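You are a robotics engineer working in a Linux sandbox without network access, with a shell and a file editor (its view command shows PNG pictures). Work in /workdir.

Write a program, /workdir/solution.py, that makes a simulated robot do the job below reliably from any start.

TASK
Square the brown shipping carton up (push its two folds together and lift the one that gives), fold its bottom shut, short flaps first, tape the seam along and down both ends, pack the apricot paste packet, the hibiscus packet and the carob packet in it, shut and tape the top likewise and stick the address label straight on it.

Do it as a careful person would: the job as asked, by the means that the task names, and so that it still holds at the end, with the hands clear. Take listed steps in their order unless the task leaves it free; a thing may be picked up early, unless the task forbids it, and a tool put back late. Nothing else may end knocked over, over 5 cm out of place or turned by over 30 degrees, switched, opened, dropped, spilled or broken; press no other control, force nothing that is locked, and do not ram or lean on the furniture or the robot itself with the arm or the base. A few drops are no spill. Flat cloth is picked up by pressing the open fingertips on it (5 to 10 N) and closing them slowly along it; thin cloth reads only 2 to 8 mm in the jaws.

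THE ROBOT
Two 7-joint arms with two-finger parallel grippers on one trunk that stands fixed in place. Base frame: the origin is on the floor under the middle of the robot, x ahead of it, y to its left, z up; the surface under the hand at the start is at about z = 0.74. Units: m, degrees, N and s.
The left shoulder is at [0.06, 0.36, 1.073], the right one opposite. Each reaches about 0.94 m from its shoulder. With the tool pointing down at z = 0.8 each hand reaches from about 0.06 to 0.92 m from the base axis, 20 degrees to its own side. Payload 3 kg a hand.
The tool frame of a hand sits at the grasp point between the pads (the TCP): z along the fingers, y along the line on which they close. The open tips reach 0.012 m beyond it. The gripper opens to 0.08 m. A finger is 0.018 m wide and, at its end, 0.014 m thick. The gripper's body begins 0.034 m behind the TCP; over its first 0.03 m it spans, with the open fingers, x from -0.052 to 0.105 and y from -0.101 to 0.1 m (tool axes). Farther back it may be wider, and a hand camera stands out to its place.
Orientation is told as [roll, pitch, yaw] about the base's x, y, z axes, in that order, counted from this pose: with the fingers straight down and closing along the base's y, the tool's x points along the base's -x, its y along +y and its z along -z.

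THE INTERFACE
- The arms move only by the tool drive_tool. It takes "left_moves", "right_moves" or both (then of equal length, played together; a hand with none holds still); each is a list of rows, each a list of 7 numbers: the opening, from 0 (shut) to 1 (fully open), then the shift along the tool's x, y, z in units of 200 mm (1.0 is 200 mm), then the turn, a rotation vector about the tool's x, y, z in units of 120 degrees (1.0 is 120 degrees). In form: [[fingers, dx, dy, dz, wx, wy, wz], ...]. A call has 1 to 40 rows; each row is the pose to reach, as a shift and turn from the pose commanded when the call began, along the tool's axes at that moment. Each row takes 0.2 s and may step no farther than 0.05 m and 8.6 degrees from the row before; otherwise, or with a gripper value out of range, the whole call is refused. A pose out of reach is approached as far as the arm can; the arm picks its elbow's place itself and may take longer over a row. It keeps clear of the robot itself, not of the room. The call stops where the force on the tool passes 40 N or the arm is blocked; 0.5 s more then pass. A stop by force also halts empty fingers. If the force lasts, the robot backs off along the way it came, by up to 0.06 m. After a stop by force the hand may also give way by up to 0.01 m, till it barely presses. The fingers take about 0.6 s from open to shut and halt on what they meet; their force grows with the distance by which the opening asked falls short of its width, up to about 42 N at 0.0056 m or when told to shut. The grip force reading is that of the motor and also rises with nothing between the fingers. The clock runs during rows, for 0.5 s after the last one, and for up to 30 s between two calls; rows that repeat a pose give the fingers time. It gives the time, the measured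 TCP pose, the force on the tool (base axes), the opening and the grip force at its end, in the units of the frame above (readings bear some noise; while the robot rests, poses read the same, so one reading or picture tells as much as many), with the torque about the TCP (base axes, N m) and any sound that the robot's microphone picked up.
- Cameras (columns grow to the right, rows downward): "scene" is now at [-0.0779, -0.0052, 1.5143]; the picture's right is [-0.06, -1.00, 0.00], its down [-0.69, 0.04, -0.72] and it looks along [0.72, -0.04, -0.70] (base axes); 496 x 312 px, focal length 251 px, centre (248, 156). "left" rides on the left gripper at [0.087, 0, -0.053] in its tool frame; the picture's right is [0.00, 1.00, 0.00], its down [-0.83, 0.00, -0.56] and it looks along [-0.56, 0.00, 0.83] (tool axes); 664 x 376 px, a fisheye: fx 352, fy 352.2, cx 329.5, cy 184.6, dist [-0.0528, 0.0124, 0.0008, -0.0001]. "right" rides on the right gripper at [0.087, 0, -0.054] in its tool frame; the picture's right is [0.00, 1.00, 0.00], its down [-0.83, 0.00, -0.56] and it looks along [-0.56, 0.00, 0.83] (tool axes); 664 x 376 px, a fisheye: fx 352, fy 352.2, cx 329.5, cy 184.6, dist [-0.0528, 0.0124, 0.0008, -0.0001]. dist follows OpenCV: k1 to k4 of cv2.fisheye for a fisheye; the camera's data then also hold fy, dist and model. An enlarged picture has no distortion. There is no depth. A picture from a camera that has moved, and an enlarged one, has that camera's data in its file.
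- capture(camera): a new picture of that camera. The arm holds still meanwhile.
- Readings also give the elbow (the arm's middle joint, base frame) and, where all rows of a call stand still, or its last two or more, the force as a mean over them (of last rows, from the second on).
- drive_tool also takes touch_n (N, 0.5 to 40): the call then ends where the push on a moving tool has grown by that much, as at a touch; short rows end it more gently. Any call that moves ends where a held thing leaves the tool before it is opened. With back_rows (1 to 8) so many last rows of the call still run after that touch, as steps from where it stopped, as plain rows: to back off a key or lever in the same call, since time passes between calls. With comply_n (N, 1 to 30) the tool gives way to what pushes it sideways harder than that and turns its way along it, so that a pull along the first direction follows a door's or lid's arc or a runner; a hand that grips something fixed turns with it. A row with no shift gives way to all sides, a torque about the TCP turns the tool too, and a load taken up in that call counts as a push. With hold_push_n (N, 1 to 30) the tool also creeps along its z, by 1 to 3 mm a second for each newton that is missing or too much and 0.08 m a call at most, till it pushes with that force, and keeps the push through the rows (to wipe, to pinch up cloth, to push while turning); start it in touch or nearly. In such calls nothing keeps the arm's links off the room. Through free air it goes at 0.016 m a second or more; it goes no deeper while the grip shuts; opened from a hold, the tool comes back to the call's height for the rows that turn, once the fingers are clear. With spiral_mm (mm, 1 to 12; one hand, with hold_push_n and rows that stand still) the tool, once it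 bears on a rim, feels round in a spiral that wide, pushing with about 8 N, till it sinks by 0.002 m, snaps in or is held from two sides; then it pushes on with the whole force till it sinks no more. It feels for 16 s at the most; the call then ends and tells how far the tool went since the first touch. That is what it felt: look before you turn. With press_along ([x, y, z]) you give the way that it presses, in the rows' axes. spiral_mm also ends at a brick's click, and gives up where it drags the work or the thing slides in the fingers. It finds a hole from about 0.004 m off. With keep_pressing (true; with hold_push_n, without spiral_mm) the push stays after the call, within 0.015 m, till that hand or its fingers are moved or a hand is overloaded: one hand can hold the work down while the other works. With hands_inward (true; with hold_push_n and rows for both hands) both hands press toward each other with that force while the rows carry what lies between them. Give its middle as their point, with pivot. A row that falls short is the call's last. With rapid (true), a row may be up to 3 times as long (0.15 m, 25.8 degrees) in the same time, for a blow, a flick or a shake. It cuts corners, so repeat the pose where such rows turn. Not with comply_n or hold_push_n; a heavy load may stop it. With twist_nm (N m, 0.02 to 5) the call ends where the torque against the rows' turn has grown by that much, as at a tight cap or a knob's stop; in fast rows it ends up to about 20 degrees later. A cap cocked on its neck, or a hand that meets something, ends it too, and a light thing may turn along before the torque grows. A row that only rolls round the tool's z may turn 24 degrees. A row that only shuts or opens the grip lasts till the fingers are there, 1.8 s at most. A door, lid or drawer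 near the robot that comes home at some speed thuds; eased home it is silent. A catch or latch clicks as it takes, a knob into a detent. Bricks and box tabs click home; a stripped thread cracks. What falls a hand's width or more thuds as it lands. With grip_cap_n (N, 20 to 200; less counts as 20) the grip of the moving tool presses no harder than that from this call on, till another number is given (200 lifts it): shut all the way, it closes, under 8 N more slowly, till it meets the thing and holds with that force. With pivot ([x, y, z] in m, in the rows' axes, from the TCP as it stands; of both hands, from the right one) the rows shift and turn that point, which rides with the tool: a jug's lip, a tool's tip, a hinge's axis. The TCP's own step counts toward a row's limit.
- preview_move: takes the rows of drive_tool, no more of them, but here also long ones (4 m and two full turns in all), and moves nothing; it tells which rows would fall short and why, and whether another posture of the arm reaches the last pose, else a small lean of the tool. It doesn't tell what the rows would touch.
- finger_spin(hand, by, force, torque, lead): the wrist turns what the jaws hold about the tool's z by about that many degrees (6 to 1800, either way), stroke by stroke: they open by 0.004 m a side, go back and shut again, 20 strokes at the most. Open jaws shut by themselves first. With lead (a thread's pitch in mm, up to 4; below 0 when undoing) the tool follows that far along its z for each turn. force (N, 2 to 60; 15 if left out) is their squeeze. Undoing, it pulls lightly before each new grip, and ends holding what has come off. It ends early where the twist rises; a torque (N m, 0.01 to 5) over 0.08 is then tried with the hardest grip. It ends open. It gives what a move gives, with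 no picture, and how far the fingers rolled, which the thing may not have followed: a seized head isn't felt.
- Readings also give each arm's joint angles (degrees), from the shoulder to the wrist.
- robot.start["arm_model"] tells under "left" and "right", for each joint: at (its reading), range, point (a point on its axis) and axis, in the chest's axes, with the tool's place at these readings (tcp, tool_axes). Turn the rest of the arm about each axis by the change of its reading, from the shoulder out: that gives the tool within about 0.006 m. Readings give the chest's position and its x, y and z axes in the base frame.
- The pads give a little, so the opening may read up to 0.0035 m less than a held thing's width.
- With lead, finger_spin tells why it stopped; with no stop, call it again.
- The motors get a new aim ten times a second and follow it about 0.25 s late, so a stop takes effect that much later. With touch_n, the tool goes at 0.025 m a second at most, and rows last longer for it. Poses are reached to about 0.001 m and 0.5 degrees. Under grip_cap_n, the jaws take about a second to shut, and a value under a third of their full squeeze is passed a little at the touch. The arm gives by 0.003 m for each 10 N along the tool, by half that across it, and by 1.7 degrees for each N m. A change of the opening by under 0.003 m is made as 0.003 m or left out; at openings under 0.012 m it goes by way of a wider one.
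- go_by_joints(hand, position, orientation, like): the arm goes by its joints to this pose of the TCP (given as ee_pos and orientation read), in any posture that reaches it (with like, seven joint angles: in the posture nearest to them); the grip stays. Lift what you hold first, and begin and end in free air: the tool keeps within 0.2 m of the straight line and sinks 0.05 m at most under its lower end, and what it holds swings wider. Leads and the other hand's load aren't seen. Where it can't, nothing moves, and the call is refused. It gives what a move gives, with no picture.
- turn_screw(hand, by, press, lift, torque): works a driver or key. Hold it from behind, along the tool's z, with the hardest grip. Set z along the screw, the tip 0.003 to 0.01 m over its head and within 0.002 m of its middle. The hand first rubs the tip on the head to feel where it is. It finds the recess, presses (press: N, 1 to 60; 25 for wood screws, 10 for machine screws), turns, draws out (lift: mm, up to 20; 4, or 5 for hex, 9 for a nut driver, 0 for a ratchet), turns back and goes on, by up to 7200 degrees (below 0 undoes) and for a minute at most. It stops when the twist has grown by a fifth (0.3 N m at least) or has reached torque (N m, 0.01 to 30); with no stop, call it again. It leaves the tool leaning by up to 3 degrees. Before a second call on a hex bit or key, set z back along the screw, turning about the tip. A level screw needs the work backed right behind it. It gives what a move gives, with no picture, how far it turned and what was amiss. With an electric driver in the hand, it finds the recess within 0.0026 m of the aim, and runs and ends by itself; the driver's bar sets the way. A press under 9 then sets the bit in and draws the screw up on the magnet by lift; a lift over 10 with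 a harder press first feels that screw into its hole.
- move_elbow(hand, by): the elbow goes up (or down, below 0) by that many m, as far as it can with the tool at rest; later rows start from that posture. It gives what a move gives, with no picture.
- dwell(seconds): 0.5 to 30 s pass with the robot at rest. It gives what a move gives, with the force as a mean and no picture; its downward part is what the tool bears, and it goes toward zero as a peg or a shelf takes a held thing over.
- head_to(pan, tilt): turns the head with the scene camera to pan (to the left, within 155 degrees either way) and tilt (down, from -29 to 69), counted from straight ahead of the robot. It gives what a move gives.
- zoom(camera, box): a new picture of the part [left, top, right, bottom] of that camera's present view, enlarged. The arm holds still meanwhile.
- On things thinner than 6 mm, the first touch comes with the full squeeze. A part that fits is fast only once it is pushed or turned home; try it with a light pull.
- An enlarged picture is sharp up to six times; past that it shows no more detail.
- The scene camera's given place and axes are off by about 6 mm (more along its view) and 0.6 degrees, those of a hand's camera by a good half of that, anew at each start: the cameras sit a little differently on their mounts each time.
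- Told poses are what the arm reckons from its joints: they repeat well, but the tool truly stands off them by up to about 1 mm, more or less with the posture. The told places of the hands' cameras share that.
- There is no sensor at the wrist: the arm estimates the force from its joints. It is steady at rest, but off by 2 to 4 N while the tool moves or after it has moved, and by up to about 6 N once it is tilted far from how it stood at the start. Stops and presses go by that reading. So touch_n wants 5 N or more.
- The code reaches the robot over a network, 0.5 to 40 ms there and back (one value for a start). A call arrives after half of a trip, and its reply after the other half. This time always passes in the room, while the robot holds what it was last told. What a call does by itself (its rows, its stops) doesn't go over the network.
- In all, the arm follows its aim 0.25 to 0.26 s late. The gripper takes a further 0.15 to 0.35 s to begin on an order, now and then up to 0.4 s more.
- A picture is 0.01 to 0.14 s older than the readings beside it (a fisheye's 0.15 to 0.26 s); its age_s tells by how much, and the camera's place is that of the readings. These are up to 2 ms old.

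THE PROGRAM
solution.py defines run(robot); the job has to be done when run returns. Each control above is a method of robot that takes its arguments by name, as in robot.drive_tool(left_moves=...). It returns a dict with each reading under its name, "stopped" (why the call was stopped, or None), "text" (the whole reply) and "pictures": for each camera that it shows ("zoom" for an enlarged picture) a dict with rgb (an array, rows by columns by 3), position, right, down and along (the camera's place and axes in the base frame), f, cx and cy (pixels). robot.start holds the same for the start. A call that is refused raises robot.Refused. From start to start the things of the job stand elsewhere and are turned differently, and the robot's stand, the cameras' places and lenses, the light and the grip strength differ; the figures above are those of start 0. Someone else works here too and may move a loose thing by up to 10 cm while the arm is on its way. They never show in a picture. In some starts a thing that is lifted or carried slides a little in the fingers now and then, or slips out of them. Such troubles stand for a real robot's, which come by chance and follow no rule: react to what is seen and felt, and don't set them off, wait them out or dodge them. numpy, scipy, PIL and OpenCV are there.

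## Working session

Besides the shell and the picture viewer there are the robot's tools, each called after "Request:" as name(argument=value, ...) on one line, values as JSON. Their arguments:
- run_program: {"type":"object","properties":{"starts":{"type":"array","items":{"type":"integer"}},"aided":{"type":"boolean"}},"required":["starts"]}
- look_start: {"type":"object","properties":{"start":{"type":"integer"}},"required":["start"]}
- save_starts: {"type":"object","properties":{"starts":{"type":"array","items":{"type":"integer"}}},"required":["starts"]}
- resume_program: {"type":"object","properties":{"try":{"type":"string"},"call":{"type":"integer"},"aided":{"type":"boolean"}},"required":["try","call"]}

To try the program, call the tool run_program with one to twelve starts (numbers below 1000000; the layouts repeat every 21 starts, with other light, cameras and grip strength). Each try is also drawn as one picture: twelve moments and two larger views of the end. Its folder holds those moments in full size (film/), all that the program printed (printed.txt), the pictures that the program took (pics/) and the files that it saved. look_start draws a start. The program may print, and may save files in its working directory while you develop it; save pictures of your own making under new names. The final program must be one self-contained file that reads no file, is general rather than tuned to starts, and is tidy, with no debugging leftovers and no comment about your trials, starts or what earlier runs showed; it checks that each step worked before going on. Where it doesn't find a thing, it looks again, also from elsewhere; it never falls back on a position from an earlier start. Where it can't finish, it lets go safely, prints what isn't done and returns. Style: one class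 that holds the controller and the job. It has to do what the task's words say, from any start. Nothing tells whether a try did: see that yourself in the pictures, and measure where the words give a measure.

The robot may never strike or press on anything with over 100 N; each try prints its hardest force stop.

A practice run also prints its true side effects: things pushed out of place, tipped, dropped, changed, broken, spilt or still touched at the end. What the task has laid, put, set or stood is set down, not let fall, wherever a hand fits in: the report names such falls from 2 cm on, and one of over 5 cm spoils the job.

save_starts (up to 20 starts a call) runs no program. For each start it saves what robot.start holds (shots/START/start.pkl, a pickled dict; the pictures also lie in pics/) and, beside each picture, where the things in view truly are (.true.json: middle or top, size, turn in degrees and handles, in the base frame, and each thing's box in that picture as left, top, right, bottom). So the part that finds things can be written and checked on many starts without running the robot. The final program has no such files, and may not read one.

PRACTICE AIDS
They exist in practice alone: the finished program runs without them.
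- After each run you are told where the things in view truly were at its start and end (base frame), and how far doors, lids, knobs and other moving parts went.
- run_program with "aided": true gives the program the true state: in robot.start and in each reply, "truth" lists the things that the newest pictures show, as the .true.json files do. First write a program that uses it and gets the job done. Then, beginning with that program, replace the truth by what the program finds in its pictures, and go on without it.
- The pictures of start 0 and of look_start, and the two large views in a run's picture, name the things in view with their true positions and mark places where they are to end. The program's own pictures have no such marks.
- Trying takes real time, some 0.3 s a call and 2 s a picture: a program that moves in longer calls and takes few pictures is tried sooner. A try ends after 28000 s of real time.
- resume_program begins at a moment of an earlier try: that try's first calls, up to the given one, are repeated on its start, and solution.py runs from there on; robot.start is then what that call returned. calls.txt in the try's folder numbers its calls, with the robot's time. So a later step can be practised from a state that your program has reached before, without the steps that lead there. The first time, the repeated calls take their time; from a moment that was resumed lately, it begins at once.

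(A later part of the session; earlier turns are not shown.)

```bash
cd /workdir; cat src/c_arms.py
```

```text
class Job:
    """Makes up, packs, tapes and labels the carton. A step that did not work raises RuntimeError."""

    def __init__(self, robot):
        self.robot = robot
        self.state = robot.start
        self.aim = {hand: (*self.pose(hand), min(1.0, self.state[hand + "_opening"] / 0.08)) for hand in HANDS}
        self.tint = {camera: table_tint(picture) for camera, picture in robot.start.get("pictures", {}).items()}
        self.sounds, self.places, self.parks, self.homes = "", {}, {}, {}
        self.table = self.head = self.bench = self.berth = self.dock = self.box = self.bends = self.load = None
        self.skew, self.rim, self.creased, self.taped = (np.eye(3), np.zeros(3)), HIGH_RIM, False, False

    # ---------------------------------------------------------------- moving the arms

    def pose(self, hand):
        R = Rotation.from_euler("xyz", self.state[hand + "_orientation"], degrees=True).as_matrix()
        return vec(*self.state[hand + "_ee_pos"]), R @ TOOL_DOWN

    def reading(self, hand, name):
        return np.array(self.state[f"{hand}_{name}"])

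    def wait(self, seconds):
        self.state = self.robot.dwell(seconds=seconds)

    def rows(self, hand, path):
        p0, R0, _ = self.aim[hand]
        return [[float(jaws), *(R0.T @ (p - p0) / 0.2).tolist(),
                 *(Rotation.from_matrix(R0.T @ R).as_rotvec() / math.radians(120)).tolist()] for p, R, jaws in path]

    def move(self, *goals, step=0.04, swing=7.5, rest=0, exact=True, **options):
        """Drives the hands through the goals in straight lines, by so many m and degrees a row.

        Unless the move is exact, a goal out of reach is approached as far as the arm can."""
        path = legs([self.here(*goals[0]), *goals], step, swing)
        path += path[-1:] * rest
        for first in range(1, len(path), 40):
            part, failed = path[first:first + 40], None
            self.state = self.robot.drive_tool(
                **{hand + "_moves": self.rows(hand, [row[hand] for row in part]) for hand in part[0]}, **options)
            self.sounds += " ".join(line for line in self.state["text"].splitlines() if "heard" in line)
            self.aim.update(part[-1])
            for hand, (p, _, jaws) in part[-1].items():
                short = math.dist(self.pose(hand)[0], p) > 0.012 + 0.0008 * math.hypot(*self.reading(hand, "wrist_force"))
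                if short or self.state["stopped"] or f"{hand} hand out of reach" in self.state["text"]:
                    self.aim[hand] = (*self.pose(hand), jaws)
                failed = failed or self.state["stopped"] or (short and exact and f"the {hand} hand fell short of its goal")
            if failed:
                raise RuntimeError(failed)

    def lower(self, goal):
        """Goes the last bit to a goal slowly, and back if a hand comes down on something."""
        before, free = self.here(*goal), {hand: self.reading(hand, "wrist_force") for hand in goal}
        self.move(goal, step=0.008)
        if max((self.reading(hand, "wrist_force") - free[hand])[2] for hand in goal) > 10:
            self.move(before, step=0.01)
            raise RuntimeError("a hand came down on something")

    def here(self, *hands, **change):
        return moved({hand: self.aim[hand] for hand in hands}, **change)

    def withdraw(self, hand, *shifts, step=0.04):
        self.move(*(self.here(hand, by=shift) for shift in shifts), step=step, exact=False)

    def course(self, hand, way, start=None):
        """How awkward a way is for an arm at best, and its postures at the goals, None at those out of reach.

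        From its first posture on, which may be given, the arm moves its joints as little as it can;
        where one of them runs out, it swings round."""
        (middle, ahead), worst, total, tracks = frame(*self.table), np.zeros(1), 0, []
        last = None if start is None else (*forward(hand, start), start[None])
        for p, R, _ in (goal[hand] for goal in way):
            q, tilt, *joints = postures(hand, p, R)
            if not len(q):
                worst = np.maximum(worst, 30 + 100 * abs(np.linalg.norm(p - 0.207 * R[:, 2] - SHOULDER[hand]) - 0.5))
                tracks.append(None)
                continue
            strain = strains(q, tilt)
            for joint, room in zip(joints, (0.15, 0.09, 0.09)):
                strain += (np.clip(abs((joint - middle) @ left_of(ahead)) + room - TABLE_WIDTH / 2, 0, None) / 0.015) ** 2
            if last:
                nearest = ((q * q).sum(1) - 2 * last[2] @ q.T).argmin(1)
                usual = 30 + 250 * math.dist(p, last[0]) + 75 * np.linalg.norm(cv2.Rodrigues(R.T @ last[1])[0])
                q, strain = q[nearest], strain[nearest] + (np.clip(abs(q[nearest] - last[2]).max(1) - usual, 0, None) / 8) ** 2
            strain = 30 * np.tanh(strain / 30)
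            worst, total, last = np.maximum(worst, strain), total + strain, (p, R, q)
            tracks.append(q)
        cost = worst + 0.2 * total / len(way)
        return cost.min(), [None if q is None else q[cost.argmin()] for q in tracks]

    def hover(self, goals, height):
        """Goals at travelling height over the given ones, drawn in towards the shoulders as far as the reach demands."""
        above = {}
        for hand, (p, R, jaws) in goals.items():
            inward = unit(flat(SHOULDER[hand] - p))
            poses = [(flat(p) + Z * max(height, p[2]) + inward * back, R, jaws) for back in np.arange(0, 0.3, 0.02)]
            above[hand] = poses[np.argmin([self.course(hand, [{hand: pose}])[0] + 0.3 * k for k, pose in enumerate(poses)])]
        return above

    def entry(self, way, height=1.07):
        """A way in short legs, beginning at travelling height."""
        return legs([self.hover(way[0], height), *way], 0.08, 25)

    def rise(self, *hands, height=1.07):
        """Lifts the hands to travelling height; one that cannot go straight up goes nearer to its shoulder and, if empty, more upright."""
        if min(self.aim[hand][0][2] for hand in hands) < height - 0.01:
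            self.move(self.hover(self.here(*hands), height), exact=False)
        for hand in hands:
            p, R, jaws = self.aim[hand]
            if p[2] < height - 0.04:
                righting = Rotation.from_rotvec(np.cross(R[:, 2], -Z) * (0 if self.load else 0.6)).as_matrix()
                self.move({hand: (p + 0.12 * unit(flat(SHOULDER[hand] - p)), righting @ R, jaws)}, exact=False)
                self.move(self.hover(self.here(hand), height))

    def swing_to(self, hand, *way):
        """Takes a hand through free air to the first goal of a way, in the easiest posture for all of it.

        The gun is kept from lying flat, as it would droop."""
        def via(f):
            place, turned = forward(hand, start + (goal - start) * f) if f < 1 else (p, R)
            if f < 1 and (hand, self.load) == ("left", "tape gun"):
                raised = turn(unit(np.cross(turned[:, 2], Z)), max(0, math.degrees(math.asin(-turned[2, 2])) - 35)) @ turned
                place, turned = place + 0.207 * (raised - turned)[:, 2], raised
            return vec(*place[:2], max(place[2], low)), turned, jaws

        (p, R, _), start, goal = way[0][hand], self.reading(hand, "joint angles"), self.course(hand, way)[1][0]
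        if goal is None:
            raise RuntimeError(f"the {hand} hand cannot reach {np.round(p, 2)}")
        parts, low, jaws = 1 + int(abs(goal - start)[:6].max() / 50), min(p[2], self.aim[hand][0][2]), self.aim[hand][2]
        for k in range(1, parts + 1):
            place, turned, _ = via(k / parts)
            angles = Rotation.from_matrix(turned @ TOOL_DOWN).as_euler("xyz", degrees=True)
            try:
                self.state = self.robot.go_by_joints(hand=hand, position=place.tolist(), orientation=angles.tolist(),
                                                     like=(start + (goal - start) * k / parts).tolist())
                self.aim[hand] = (*self.pose(hand), jaws)
            except self.robot.Refused:
                self.move(*({hand: via((k - rest) / parts)} for rest in (0.8, 0.6, 0.4, 0.2, 0)), exact=False)
            if self.state["stopped"]:
                raise RuntimeError(self.state["stopped"])

    def approach(self, *way, height=1.07):
        """Brings the hands over the first goal of a way, in postures that suit all of it, and down to that goal."""
        self.rise(*way[0], height=height)
        self.move({hand: (*self.aim[hand][:2], jaws) for hand, (_, _, jaws) in way[0].items()})
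        for hand in way[0]:
            self.swing_to(hand, *self.entry(way, height))
        self.move(way[0])

    def park(self, *hands):
        """Lifts the hands and takes them out of the head camera's view of the carton."""
        hands = [hand for hand in hands or HANDS if np.linalg.norm(self.aim[hand][0] - self.parks[hand][0]) > 0.01]
        if hands:
            self.rise(*hands)
        for hand in hands:
            self.swing_to(hand, self.parks)

    # ---------------------------------------------------------------- planning

    def crowding(self, balls, margin, without=""):
        """How far spheres come inside a margin round the walls, the table, its back part and the things on it."""
        blocks = [(*self.table, 0, side * (TABLE_WIDTH / 2 + 0.5), 0, 2, 0.5, 2) for side in (-1, 1)]
        blocks += [(*self.table, WORK_DEPTH + 0.3 + back, 0, 0, 0.3, 1, height) for back, height in ((0, 0.1), (0.04, 0.3))]
        blocks += [(*self.table, 0.5, 0, -0.1 - margin, 0.5, 1, 0.1)]
        blocks += [(*place, *part) for name, place in self.places.items() if name != without for part in BULK.get(name, ())]
        blocks = np.array(blocks)
        room = clearances(balls, blocks)
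        return ((np.maximum(0, margin - room) / 0.01) ** 2 + np.maximum(0, 0.005 - room) / 0.001 * (blocks[:, 5] == 0)).sum()

    def sweep(self, hand, way, without="", gun=False, start=None):
        """How awkward and how tight a way is for an arm, and the spheres that the arm takes up at each goal."""
        strain, track = self.course(hand, way, start)
        balls = [carried(PALM, *goal[hand][:2]) if q is None else spheres(hand, q, goal[hand][2]) for goal, q in zip(way, track)]
        if gun:
            balls = [np.vstack([arm, carried(GUN_IN_HAND, *goal[hand][:2])]) for arm, goal in zip(balls, way)]
        return strain + self.crowding(np.vstack(balls), 0.015, without), balls

    def trouble(self, *way, without=""):
        return sum(self.sweep(hand, [goal for goal in way if hand in goal], without)[0] for hand in way[0])

    def easiest(self, ways, without="", dislikes=0):
        """The index of the way for one hand that gives the least trouble, the other arm staying where it is."""
        def cost(way):
            (hand,), (other,) = way[0], set(HANDS) - set(way[0])
            strain, balls = self.sweep(hand, self.entry(way), without)
            return strain + clash(np.vstack(balls), spheres(other, self.reading(other, "joint angles"), 1.0))

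        return np.argmin(np.add([cost(way) for way in ways], dislikes))

    def folder(self, place):
        """The better side for the right hand's camera in squaring: the cost and the side."""
        return min((self.trouble(folding(place, camera, 0, -0.01), folding(place, camera, 60, 0),
                                 only("right", folding(place, camera, 135, 0))), camera) for camera in (1, -1))

    def tumbler(self, start, end, shape, tilts=(35, 50)):
        """The best tilt of the hands for a quarter turn: the cost and the tilt."""
        return min((self.trouble(*(tumbling(start, end, shape, tilt, *point) for point in TUMBLE_WAY)), tilt) for tilt in tilts)

    def steadier(self, place, top, options, left):
        """The first easy way of holding the carton down that keeps off the left arm's spheres: the cost and the way."""
        goals = [steadying(place, top, *option) for option in options]
        arms = [self.sweep("right", [moved(goal, 0.12 * Z - 0.1 * heading(place[2] + 90)), moved(goal, 0.06 * Z), goal]) for goal in goals]
        costs = [strain + clash(np.vstack(left), np.vstack(right)) + 0.1 * k for k, (strain, right) in enumerate(arms)]
        return min(costs), options[np.argmin(costs)]

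    def footing(self, place, half, margin=0.02, resting=None):
        """How badly a carton of these half sizes fits on the table at a place; all but its resting part may stand out."""
        front, ahead = frame(*self.table)
        depth = ((outline(place, resting or half)[:, :3] - front) @ ahead).min()
        return self.crowding(outline(place, half), margin) + (max(0, 0.02 - depth) / 0.035) ** 4

    def route(self, start, end):
        """The places through which the flat carton best passes from start to end, turning where there is room for that."""
        count = 2 + int(abs(wrap(end[2] - start[2])) / 8)
        yaws = start[2] + wrap(end[2] - start[2]) * np.clip(np.arange(-2, count + 3) / count, 0, 1)
        grid = np.vstack([start[:2], end[:2], (start + end)[:2] / 2 + 0.014 * np.array(list(itertools.product(range(-9, 10), repeat=2)))])
        hops = ((grid[:, None] - grid) ** 2).sum(2) / 0.03 ** 2
        costs, trails = hops[0], []
        for yaw in yaws:
            through = (costs + [self.footing((*point, yaw), (HALF_FLAT, HALF_TUBE), 0.02, (0.06, 0.05)) for point in grid])[:, None] + hops
            costs, trails = through.min(0), [through.argmin(0), *trails]
        k, places = 1, [end]
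        for yaw, trail in zip(yaws[::-1], trails):
            k = trail[k]
            places.insert(0, vec(*grid[k], yaw))
        return [start, *places]

    def squaring_cost(self, place):
        middle, u = frame(*place)
        way = place - self.places["carton"]
        yield math.hypot(*way[:2]) / 0.1 + abs(wrap(way[2])) / 90 + (max(0, wrap(place[2] + 78)) / 8) ** 2
        yield self.footing(place, (HALF_FLAT, HALF_TUBE), 0.012, (HALF_LONG + 0.02, WALL / 2 + 0.01))
        yield self.folder(place)[0]
        yield self.tumbler(vec(*(middle + 0.01 * u)[:2], place[2] + 180), self.bench, TUBE_UP)[0] / 2

    def bench_cost(self, place):
        """The carton's place for the work in which the hands face each other; its yaw points to the left hand."""
        yield max(self.footing(place + side * Z, (HALF_LONG + BOARD, HALF_WIDE + BOARD)) for side in (0, 90))
        yield self.trouble(tucking(place, HIGH_RIM, -0.075, 0.022, 0.2), tucking(place, HIGH_RIM, 0.038, 0.02)) / 2
        yield self.trouble(spreading(place, HALF_WIDE, -16), spreading(place, HALF_WIDE, 90)) / 2
        yield self.tumbler(place, place, BOX_UP)[0] / 2
        yield self.tumbler(place, place, TUBE_UP)[0] / 2

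    def berth_cost(self, place):
        """The carton's place for packing, where its open flaps leave room for the hand at the packets."""
        yield math.dist(place[:2], self.bench[:2]) / 0.1 + abs(place[2] - self.bench[2]) / 40
        yield self.footing(place, (HALF_LONG + BOARD, HALF_WIDE + BOARD))
        palms = [carried(PALM, *way[-3]["left"][:2]) for name, (*_, height) in PACKETS.items() if name in self.places
                 for way in packet_grasps(self.places[name], height)[:2]]
        yield sum(max(0, 0.03 - clearances(palm, vec(*place, *OPEN_FLAPS)[None])[0]) ** 2 for palm in palms) / 0.01 ** 2
        yield self.trouble(spreading(place, HALF_LONG, -16), spreading(place, HALF_LONG, 90)) / 2
        yield self.trouble(tucking(place, LOW_RIM, -0.075, 0.022, 0.2), tucking(place, LOW_RIM, 0.038, -0.02)) / 2
        yield self.trouble(*(packing(place, *slot) for slot in SLOTS.values())) / 2

    def dock_cost(self, place):
        """The carton's place for taping and labelling; its yaw is the way of the gun."""
        yield self.footing(place, (HALF_LONG + BOARD, HALF_WIDE + BOARD))
        for top in (LOW_RIM, HIGH_RIM):
            cost, left = self.sweep("left", [taping(place, top, *point) for point in GUN_WAY], gun=True)
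            yield cost
            yield (self.steadier(place, top, AHEAD_OF_GUN[:4], left[:5])[0] + self.steadier(place, top, BEHIND_GUN[1::2], left[6:])[0]) / 2
        yield self.trouble(closing(place, LOW_RIM, -70, 0.08), closing(place, HIGH_RIM, 90)) / 2 + self.trouble(labelling(place, 0)) / 2
        yield self.tumbler(place + 90 * Z, self.bench, BOX_OVER)[0] / 2

    def best_place(self, costs, yaws):
        """The place round the carton with the least sum of costs; hopeless ones are dropped early."""
        def total(*place):
            for cost in itertools.accumulate(costs(vec(*place))):
                if cost > 2 * min(tried.values(), default=math.inf) + 5:
                    return cost + 10
            tried[place] = cost
            return cost

        front, ahead = frame(*self.table)
        middle = front + left_of(ahead) * ((frame(*self.places["carton"])[0] - front) @ left_of(ahead))
        tried = {}
        for depth, side, yaw in itertools.product((0.15, 0.12, 0.19, 0.22, 0.25), (0, 0.03, -0.03, 0.07, -0.07, 0.11), yaws):
            total(*(middle + depth * ahead + side * left_of(ahead))[:2], yaw)
        for seed in sorted(tried, key=tried.get)[:1 if min(tried.values()) < 4 else 4]:
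            descend(total, vec(*seed), (0.02, 0.02, 7), 40)
        return vec(*min(tried, key=tried.get))
```

```bash
cd /workdir; cat src/e_steps.py
```

```text
    # ---------------------------------------------------------------- the carton

    def squeeze(self, k):
        """How hard the hands press towards each other; k points to the left one."""
        return (self.reading("left", "wrist_force") - self.reading("right", "wrist_force")) @ k / 2

    def drag(self, places):
        """Presses on the flat carton and draws it along the table through the places.

        It follows a turn best under an upright hand whose fingertips are on one wall."""
        options = list(itertools.product(HANDS, (0, 90, 180, 270), (0, 25)))
        ways = [[pressing(hand, place, spin, lean) for place in places] for hand, spin, lean in options]
        way = ways[self.easiest([way[::2] for way in ways], dislikes=[spin % 180 / 30 + lean / 12 for _, spin, lean in options])]
        self.approach(moved(way[0], 0.025 * Z), *way[::2])
        self.move(way[0], step=0.003)
        self.move(*way, step=0.006, swing=3)
        self.move(moved(way[-1], 0.04 * Z), step=0.01)

    def see_tube(self, *guesses):
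        """Measures the carton at any stage of being squared up and gives the angle of its short walls."""
        self.park()
        if self.creased:
            *place, angle = self.see_carton(tube_model, *((*guess, angle) for guess in guesses for angle in (85, 45, 5)))
            self.places["carton"] = vec(*place)
            if angle > 4.5:
                return angle
        self.see_flat(*guesses)
        return 0

    def lay_out(self):
        """Moves the carton, unless it stands too high for that, to where both hands have room at its folds,
        looking at it after each part of a long turn. Gives the angle of its short walls."""
        angle = self.see_tube(self.places["carton"])
        goal = self.best_place(self.squaring_cost, range(-120, -74, 15))
        for _ in range(10):
            place = self.places["carton"]
            if angle > 50 or sum(self.squaring_cost(place)) < sum(self.squaring_cost(goal)) + 1.5 or near(place, goal, 0.005, 3):
                return angle
            stops = [stop for stop in self.route(place, goal) if abs(wrap(stop[2] - place[2])) < 50]
            self.drag(stops)
            angle = self.see_tube(stops[-1], stops[len(stops) // 2], place)
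        raise RuntimeError("the flat carton did not come along")

    def squeeze_folds(self, fold, u):
        """Pushes the folds together until the one that gives can be lifted, and tells how far that took."""
        free, push = self.squeeze(-u), 0.008
        for _ in range(6):
            self.move(fold(0, push), step=0.004)
            missing = 30 - self.squeeze(-u) + free
            if missing < 2:
                return push
            push += min(0.006, 0.00045 * missing)
        raise RuntimeError("the hands did not meet the carton's folds")

    def square_up(self):
        """Raises the short walls and bends them well past upright, as they spring back."""
        start = self.lay_out()
        place = self.places["carton"]
        fold, u = functools.partial(folding, place, self.folder(place)[1]), heading(place[2])
        self.approach(moved(fold(start, -0.014), 0.04 * Z), fold(60, 0))
        self.lower(fold(start, -0.012))
        self.creased = True
        push = 0.011 if start else self.squeeze_folds(fold, u)
        arc = ((4, 1), (7, 0.94), (11, 0.7), (15, 0.47), (20, 0.3), (30, 0.18), *((angle, 0) for angle in (40, 50, 60, 68, 75, 80, 85, 90)))
        self.move(*(fold(angle, max(0.002, share * push), np.interp(angle, (50, 60, 75, 85), (0, 0.002, 0.002, 0.008)))
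                    for angle, share in arc if angle > min(start - 3, 84)), step=0.006)
        self.withdraw("left", 0.05 * Z - 0.03 * u, 0.2 * Z - 0.05 * u)
        self.park("left")
        self.move(*(only("right", fold(angle, 0.002, 0.008 - (angle - 90) / 9000)) for angle in range(95, 141, 5)), step=0.008, exact=False)
        self.wait(6)
        self.move(*(only("right", fold(angle, 0, -0.001)) for angle in range(130, 79, -10)), step=0.012)
        self.withdraw("right", 0.03 * Z + 0.02 * u)
        angle = self.see_tube(place)
        if abs(angle - 90) > 14:
            raise RuntimeError("the carton did not stay square")
        middle, u = frame(*self.places["carton"])
        self.box = vec(*(middle + u * (run_in(angle) - HALF_WIDE * (1 - cos(angle))))[:2], yaw_of(-u))

    def tumble(self, start, shape):
        """Takes the carton between the hands, turns its near side up and sets it down on the bench."""
        clamp = functools.partial(tumbling, start, self.bench, shape, self.tumbler(start, self.bench, shape, (35, 42, 50))[1])
        self.approach(*(clamp(*point) for point in TUMBLE_WAY))
        free = self.squeeze(heading(start[2]))
        self.move(clamp(0, -0.005), step=0.004)
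        if self.squeeze(heading(start[2])) - free < 4:
            raise RuntimeError("the hands did not meet the carton's sides")
        self.move(*(clamp(f, -0.005, 0.015) for f in np.linspace(0, 1, 16)), step=0.02)
        self.move(clamp(1, -0.005, 0.0005), step=0.004)
        self.move(*(clamp(*point) for point in TUMBLE_WAY[-2:]), step=0.005)

    def stand_up(self):
        self.tumble(self.box, TUBE_UP)
        self.see_box(self.bench, 0, 0)

    def turn_over(self):
        self.tumble(self.box + 90 * Z, BOX_OVER)
        self.tumble(self.bench, BOX_UP)
        self.rim = LOW_RIM
        self.see_box(self.bench + 90 * Z, 0, 0)

    def bring(self, goal, sides):
        """Slides the standing carton to a place by one of the flaps on the given sides, unless it is there or they are all down."""
        self.see_box(self.box, *self.bends)
        for _ in range(3):
            start, (short, long) = self.box, self.bends
            if near(start, goal, 0.015, 5, 180) or long > 25:
                self.box = vec(*start[:2], goal[2] + wrap(start[2] - goal[2], 180))
                return
            ways = [sliding(hand, start, end, self.rim, side, long if side % 180 else short, camera)
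                    for end in (goal, goal + 180 * Z) if abs(wrap(end[2] - start[2])) < 120
                    for hand in HANDS for side in sides for camera in (1, -1)]
            before, around, *way, after = ways[self.easiest([[*way[::2], self.hover(way[-1], 1.07)] for way in ways])]
            self.approach(before, *way[::2], after)
            self.move(around, moved(way[0], jaws=0.6), step=0.01)
            self.move(way[0], rest=5, grip_cap_n=200)
            self.move(*way, step=0.015, swing=5)
            self.move(moved(way[-1], jaws=0.6), rest=3)
            self.move(after, step=0.02, exact=False)
            self.see_box(goal, short, long)
        raise RuntimeError("the carton did not come along")

    def spread_flaps(self, place, half):
        push = functools.partial(spreading, place, half)
        self.approach(moved(push(-16), 0.05 * Z), push(90))
        self.move(*(push(bend) for bend in (-16, *range(0, 91, 15))), step=0.008)
        self.wait(4)
        self.move(*(push(bend) for bend in (75, 60, 45, 30, 15)), step=0.015)
        self.move(moved(push(15), 0.08 * Z))

    def open_long_flaps(self):
        self.bring(self.bench + 90 * Z, (0, 180))
        self.spread_flaps(self.box - 90 * Z, HALF_WIDE)
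        self.see_box(self.box, self.bends[0], -45)
        if self.bends[1] > -25:
            raise RuntimeError("the long flaps did not stay open")

    def open_short_flaps(self):
        self.bring(self.berth, (0, 180))
        self.spread_flaps(self.box, HALF_LONG)
        self.see_box(self.box, -45, self.bends[1])
        if self.bends[0] > -25:
            raise RuntimeError("the short flaps did not stay open")

    def fold_short_flaps(self):
        self.bring(self.bench if self.rim == HIGH_RIM else self.berth, (90, 270))
        push = functools.partial(tucking, self.box, self.rim)
        self.approach(push(-0.075, 0.022, 0.2), push(0.038, 0))
        self.move(push(-0.05, 0.024, 0.2), push(-0.03, 0.038, 0.6), push(-0.008, 0.045), push(0.02, 0.04), push(0.033, 0.025),
                  push(0.038, 0.005), push(0.038, -0.01), push(0.034, -0.022), push(0.026 - 0.003 * (self.rim == HIGH_RIM), -0.027), step=0.006)
        self.wait(10)
        self.move(push(0.035, 0.04), step=0.012)
        self.move(push(-0.02, 0.1))
        self.see_box(self.box, 80, self.bends[1])
        if self.bends[0] < 45:
            raise RuntimeError("the short flaps did not stay down")

    def fold_long_flaps(self):
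        """A short flap that stands up a little would jam the long ones, so where there is room one hand holds it down at first."""
        self.bring(self.dock, (90, 270))
        place = self.box
        push = functools.partial(closing, place, self.rim)
        outside, way = push(-70, 0.08), [push(bend) for bend in range(-45, 76, 15)]
        if self.bends[1] < -30:
            holder, folder = sorted(HANDS, key=lambda hand: self.trouble(holding(hand, self.box)))
            hold = functools.partial(holding, holder, self.box)
            self.approach({**outside, **hold(0, 0.07)}, {**way[6], **hold()}, outside, push(90))
            self.move(hold(), step=0.008)
            self.move(*(only(folder, goal) for goal in way[:7]), step=0.007)
            self.move(hold(0.03, 0.065), moved(only(holder, outside), 0.05 * Z), only(holder, outside), step=0.02)
            way[:6] = [{**goal, **only(folder, way[6])} for goal in way[:6]]
        else:
            self.approach(outside, push(90))
        self.move(*way, push(90), step=0.007)
        self.wait(10)
        self.move(*(push(bend) for bend in (75, 60, 45, 30)), step=0.012)
        self.see_box(self.box, 90, 50)
        if self.bends[1] < 35 or not near(self.box, place, 0.018, 8):
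            raise RuntimeError("the long flaps did not stay down")

    # ---------------------------------------------------------------- things in the hand

    def take(self, name, grasps, widths, force):
        """Closes the left hand on a thing and lifts it a little."""
        over, *down, goal, raised, lifted = self.reach_for(name, grasps)
        self.move(over, step=0.015, swing=5)
        self.move(*down, step=0.01, touch_n=10)
        self.move(goal, rest=5, grip_cap_n=force)
        if not widths[0] < self.reading("left", "opening") < widths[1]:
            raise RuntimeError(f"the jaws missed the {name}")
        self.load = name
        self.homes.setdefault(name, (goal, lifted))
        self.move(raised, lifted, step=0.008)

    def check_load(self):
        if self.reading("left", "opening") < 0.015:
            raise RuntimeError(f"the {self.load} has slipped out")

    def put_back(self):
        """Sets what the left hand holds down where it was first taken from."""
        goal, lifted = self.homes[self.load]
        self.approach(lifted, goal, height=1.15)
        self.move(moved(goal, 0.003 * Z), step=0.008, swing=5)
        self.load = None
        self.move(moved(goal, 0.003 * Z, jaws=0.8), rest=3)
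        self.move(moved(goal, 0.003 * Z, 0.08, 0.8))

    def pack(self, name):
        if name in self.places:
            self.park("right")
            self.take(name, lambda place: packet_grasps(place, PACKETS[name][3]), (0.024, 0.058), 20)
            self.rise("left", height=0.98)
            self.check_load()
            self.measure_box(self.box, *self.bends)
            goal = packing(self.box, *SLOTS[name])
            self.approach(moved(goal, 0.18 * Z), goal, height=0.98)
            self.move(moved(goal, 0.08 * Z))
            self.move(goal, step=0.008)
            self.check_load()
            self.load = None
            del self.places[name]
            self.move(moved(goal, jaws=0.76), rest=4)
            self.withdraw("left", 0.05 * Z, step=0.015)
            self.withdraw("left", 0.15 * Z)

    # ---------------------------------------------------------------- the tape

    def steady(self, top, options, points, spring=0):
        """Holds the carton down with the right hand, clear of the gun at the given points. On flaps that stand up
        the hand twists by spring as they go down, so that the fingertips ride on them without turning the carton."""
        left = self.sweep("left", [taping(self.box, top, *point) for point in points], gun=True, start=self.reading("left", "joint angles"))[1]
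        s, spin, lean, camera = self.steadier(self.box, top, options, left)[1]
        way = [moved(steadying(self.box, top, s, spin - spring * min(1, h / 0.03) ** 2, lean, camera, 1 - spring / 60 * max(0, 1 - (h / 0.03) ** 2)), h * Z)
               for h in (0.06, 0.03, 0.024, 0.016, 0.008, 0)]
        self.approach(moved(way[0], 0.02 * Z - 0.1 * heading(self.box[2] + 90)), way[-1], height=top + 0.14)
        self.move(way[0])
        free = self.reading("right", "wrist_force")[2]
        self.move(*way, step=0.005, swing=2)
        for depth in (0.005, 0.008, 0.011, 0.014, 0.017, 0.02):
            self.move(moved(way[-1], -depth * Z), step=0.006)
            if self.reading("right", "wrist_force")[2] - free > 14:
                return
        raise RuntimeError("the right hand did not meet the carton's top")

    def let_go(self):
        self.withdraw("right", 0.03 * Z, step=0.01)
        self.withdraw("right", 0.05 * Z - 0.16 * heading(self.box[2] + 90))

    def tape(self):
        """Tapes the seam that is on top, unless the flaps are held down already."""
        top = self.rim + (BOARD if self.rim == HIGH_RIM else 0.0005)
        self.see_box(self.box, *self.bends)
        if not self.taped:
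            self.take("tape gun", gun_grasps, (0.015, 0.028), 200)
            self.rise("left", height=1.15)
            self.swing_to("left", *(taping(self.box, top, *point) for point in GUN_WAY))
            self.steady(top, AHEAD_OF_GUN, GUN_WAY[:5], 11)
            if not near(self.see_carton(lambda *place: box_model(self.rim)(*place, 90, 90), self.box), self.box, 0.015, 6):
                raise RuntimeError("the carton has moved")
            self.check_load()
            self.run_tape(self.box, top)
            self.taped = True
            self.park("right")
            self.put_back()
            self.see_box(self.box, 90, 90)
        self.taped = False
        if self.bends[1] < 75:
            raise RuntimeError("the tape does not hold the flaps down")

    def run_tape(self, place, top):
        """Rolls the gun up the near end, along the seam and down the far end, and tips it there to cut the tape."""
        radius, leg, t = 0.0125, 0.038, heading(place[2])
        n, end, off, width = left_of(t), HALF_LONG + BOARD + radius, np.zeros(3), self.reading("left", "opening")

        def gun(*point):
            return moved(taping(place, top, *point), off)

        def roll(*points):
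            self.move(*(gun(*point) for point in points), step=0.003, exact=False)

        def astray(*point):
            """How far the roller really stands from a point."""
            (p, R), (p0, R0, _) = self.pose("left"), taping(place, top, *point)["left"]
            return p - p0 + (R - R0) @ GUN_AXES.T @ (ROLLER - GRIP)

        def pried():
            return self.reading("left", "opening") > width + 0.00025

        def tape_wall(s, begin, finish, lean):
            """Presses the roller on an end and rolls it along, telling whether the tape ran.
            The push prises a weak grip open, and the hand then leans on, so that the gun need not."""
            roll((s, begin, lean))
            side, lever = np.sign(s), gun(s, 0, lean)["left"][0][2] - off[2] - top
            free, twist, self.sounds = self.reading("left", "torque") @ n, 0, ""
            for _ in range(16):
                force = side * (free - self.reading("left", "torque") @ n) / lever
                if force > (5.4 if "rip" in self.sounds else 7.8) or abs(twist) >= (9 if "rip" in self.sounds else 12):
                    break
                if pried():
                    twist += 3 * side
                else:
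                    off[:] -= side * t * 0.001 * np.clip(5.8 - force, 0.8, 3)
                roll((s, begin, lean, 0, twist))
            roll((s, finish, lean, 0, twist), (s, finish, lean))
            return "rip" in self.sounds

        def press_top(point, free):
            for _ in range(8):
                roll(point)
                missing = 7.5 - (self.reading("left", "wrist_force")[2] - free)
                off[2] -= 0.0004 * missing * (abs(missing) > 2)
                if missing < (4 if pried() else 2):
                    return
            raise RuntimeError("the roller did not find the carton's top")

        self.move(gun(*GUN_WAY[1]), gun(*GUN_WAY[2]), gun(-0.14, -leg, -37), step=0.02)
        off[:] = -0.005 * t
        if not tape_wall(-end, -leg, -0.004, -37):
            self.move(gun(*GUN_WAY[2]), step=0.005)
            raise RuntimeError("the tape did not catch")
        off[:] = t * (astray(-end, 0, -37) @ t)
        roll((-end - 0.001, 0.004, -34), (-end + 0.005, radius + 0.003, -29), (-0.1, radius + 0.004, -25))
        free = self.reading("left", "wrist_force")[2]
        press_top((-0.1, radius, -25), free)
        roll((-0.075, radius, -25))
        self.let_go()
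        for s, lean in ((-0.045, -10), (-0.015, 5), (0.015, 20), (0.045, 35), (0.075, 50), (0.098, 50)):
            press_top((s, radius, lean), free)
        self.steady(top, BEHIND_GUN, GUN_WAY[6:])
        off[2] = astray(0, radius, 50)[2]
        roll((0.104, radius, 50), (end - 0.005, radius + 0.002, 50), (end + 0.009, 0.004, 50), (end + 0.009, -0.012, 50))
        off[:] += 0.009 * t
        stuck = tape_wall(end, -0.012, -leg - 0.006, 50)
        off[:] += 0.004 * t
        roll((end, -leg - 0.006, 50))
        self.move(gun(end, -leg - 0.006, 36), swing=2, exact=False)
        self.move(gun(end + 0.035, -leg, 36), step=0.004, exact=False)
        self.move(gun(end + 0.035, 0.05, 36), step=0.01, exact=False)
        self.let_go()
        self.move(gun(end, 0.13, 20))
        if not stuck or "snap" not in self.sounds:
            raise RuntimeError("the tape was not cut" if stuck else "the tape did not stick to the far end")

    # ---------------------------------------------------------------- the label

    def peel_label(self):
        """Takes the label by its free end and lifts it off the feeder."""
        before, goal, raised, lifted = self.reach_for("label", label_grasps)
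        d = heading(self.places["label"][2])
        self.move(before, step=0.02)
        self.move(moved(goal, jaws=0.8), step=0.008)
        self.move(goal, rest=5, grip_cap_n=200)
        self.move(moved(goal, 0.002 * d + 0.015 * Z), moved(goal, 0.012 * d + 0.04 * Z), raised, lifted, step=0.005)
        self.load, self.homes["label"] = "label", (goal, lifted)
        self.park()
        if self.see_label(label_model, self.places["label"], FEEDER)[0] > LIKE:
            self.load = None
            raise RuntimeError("the label stayed on the feeder")

    def stick_label(self):
        """Lays the label beside the seam, its far edge first, slides the jaws off its near end and presses it on."""
        if self.load:
            self.see_box(self.box, 90, 90)
        centre, t = frame(*self.box)
        place = vec(*(centre - 0.004 * t - 0.022 * left_of(t))[:2], self.box[2])
        way, dab = [labelling(place, slope) for slope in range(45, -1, -9)], functools.partial(dabbing, place)
        if self.load:
            self.approach(moved(way[0], 0.05 * Z), *way, dab(0.038, 0))
            self.move(moved(way[0], 0.008 * Z), step=0.015)
            self.load = None
            self.move(*way, step=0.003)
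            self.move(moved(way[-1], 0.002 * Z, jaws=0.16), rest=3)
            self.withdraw("right", 0.008 * Z - 0.031 * t, step=0.004)
            self.move(dab(-0.045, 0.02), step=0.012)
        else:
            self.approach(dab(-0.038, 0.04), dab(0.038, 0))
        for s in (-0.038, 0, 0.038):
            self.move(dab(s, 0.008), dab(s, -0.003), dab(s, -0.003), dab(s, 0.008), step=0.012)
        self.park()
        like, found = self.see_label(stuck_label_model, place, WALL + BOARD)
        if like < LIKE or not near(found, place, 0.025, 7):
            raise RuntimeError("the label does not lie straight on the top")

    # ---------------------------------------------------------------- the job

    def find_carton(self):
        self.find_table([(picture, self.tint[camera], self.blind(camera), None) for camera, picture in self.robot.start["pictures"].items()])
        self.choose_parks()
        self.survey("carton")

    def find_things(self):
        """Finds the rest, the tray being under the packets, and chooses the places for the work."""
        self.survey("label", "tape gun", *PACKETS)
        a, b = max(itertools.combinations([self.places[name] for name in PACKETS], 2), key=lambda ends: math.dist(ends[0][:2], ends[1][:2]))
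        self.places["tray"] = vec(*(a + b)[:2] / 2, yaw_of(b - a))
        self.bench = self.best_place(self.bench_cost, (90, 105, 75, 120))
        self.berth = self.best_place(self.berth_cost, (90, 105, 75, 120))
        self.dock = self.best_place(self.dock_cost, (25, 10, 40))

    def back_off(self):
        """Takes the hands out of the way and puts down what the left one holds; the label stays in the right."""
        self.wait(2)
        for hand, (p, _, jaws) in self.here(*HANDS).items():
            if math.dist(self.pose(hand)[0], p) > 0.03:
                self.aim[hand] = (*self.pose(hand), jaws)
        if self.load == "tape gun" and self.aim["right"][0][2] < 1.0:
            self.withdraw("right", 0.04 * Z, step=0.01)
            self.let_go()
            self.park("right")
        if self.load not in (None, "label"):
            if self.reading("left", "opening") > 0.015:
                self.put_back()
            self.load = None
        for hand in HANDS:
            if self.aim[hand][0][2] < 1.05:
                self.move(self.here(hand, jaws=0.0 if self.load else max(0.6, self.aim[hand][2])), rest=3)
                self.move(self.here(hand, back=0.03), step=0.01, exact=False)
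        self.park()

    def steps(self):
        return [("find the carton", self.find_carton), ("measure the carton", self.measure_flat),
                ("find the other things", self.find_things), ("square the carton up", self.square_up),
                ("stand it on its top", self.stand_up), ("fold the bottom's short flaps", self.fold_short_flaps),
                ("fold the bottom's long flaps", self.fold_long_flaps), ("tape the bottom", self.tape), ("turn the carton over", self.turn_over),
                ("open the long flaps", self.open_long_flaps), ("open the short flaps", self.open_short_flaps),
                *((f"pack the {name}", functools.partial(self.pack, name)) for name in PACKETS),
                ("fold the top's short flaps", self.fold_short_flaps), ("fold the top's long flaps", self.fold_long_flaps),
                ("tape the top", self.tape), ("peel the label off", self.peel_label), ("stick the label on", self.stick_label)]

    def attempt(self, what, step):
        """Tries a step a few times, backing off after each failure, and tells whether it worked."""
        for _ in range(4):
            try:
                step()
                return True
            except (RuntimeError, self.robot.Refused) as reason:
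                print(f"Could not {what}: {reason}")
            for _ in range(2):
                with contextlib.suppress(RuntimeError, self.robot.Refused):
                    self.back_off()
                    break
        return False

    def work(self):
        steps = self.steps()
        while steps and self.attempt(*steps[0]):
            del steps[0]
        if self.load:
            with contextlib.suppress(RuntimeError, self.robot.Refused):
                self.put_back()
                self.park()
        print("Not done: " + "; ".join(what for what, _ in steps) if steps else "The carton is packed, taped and labelled.")
```

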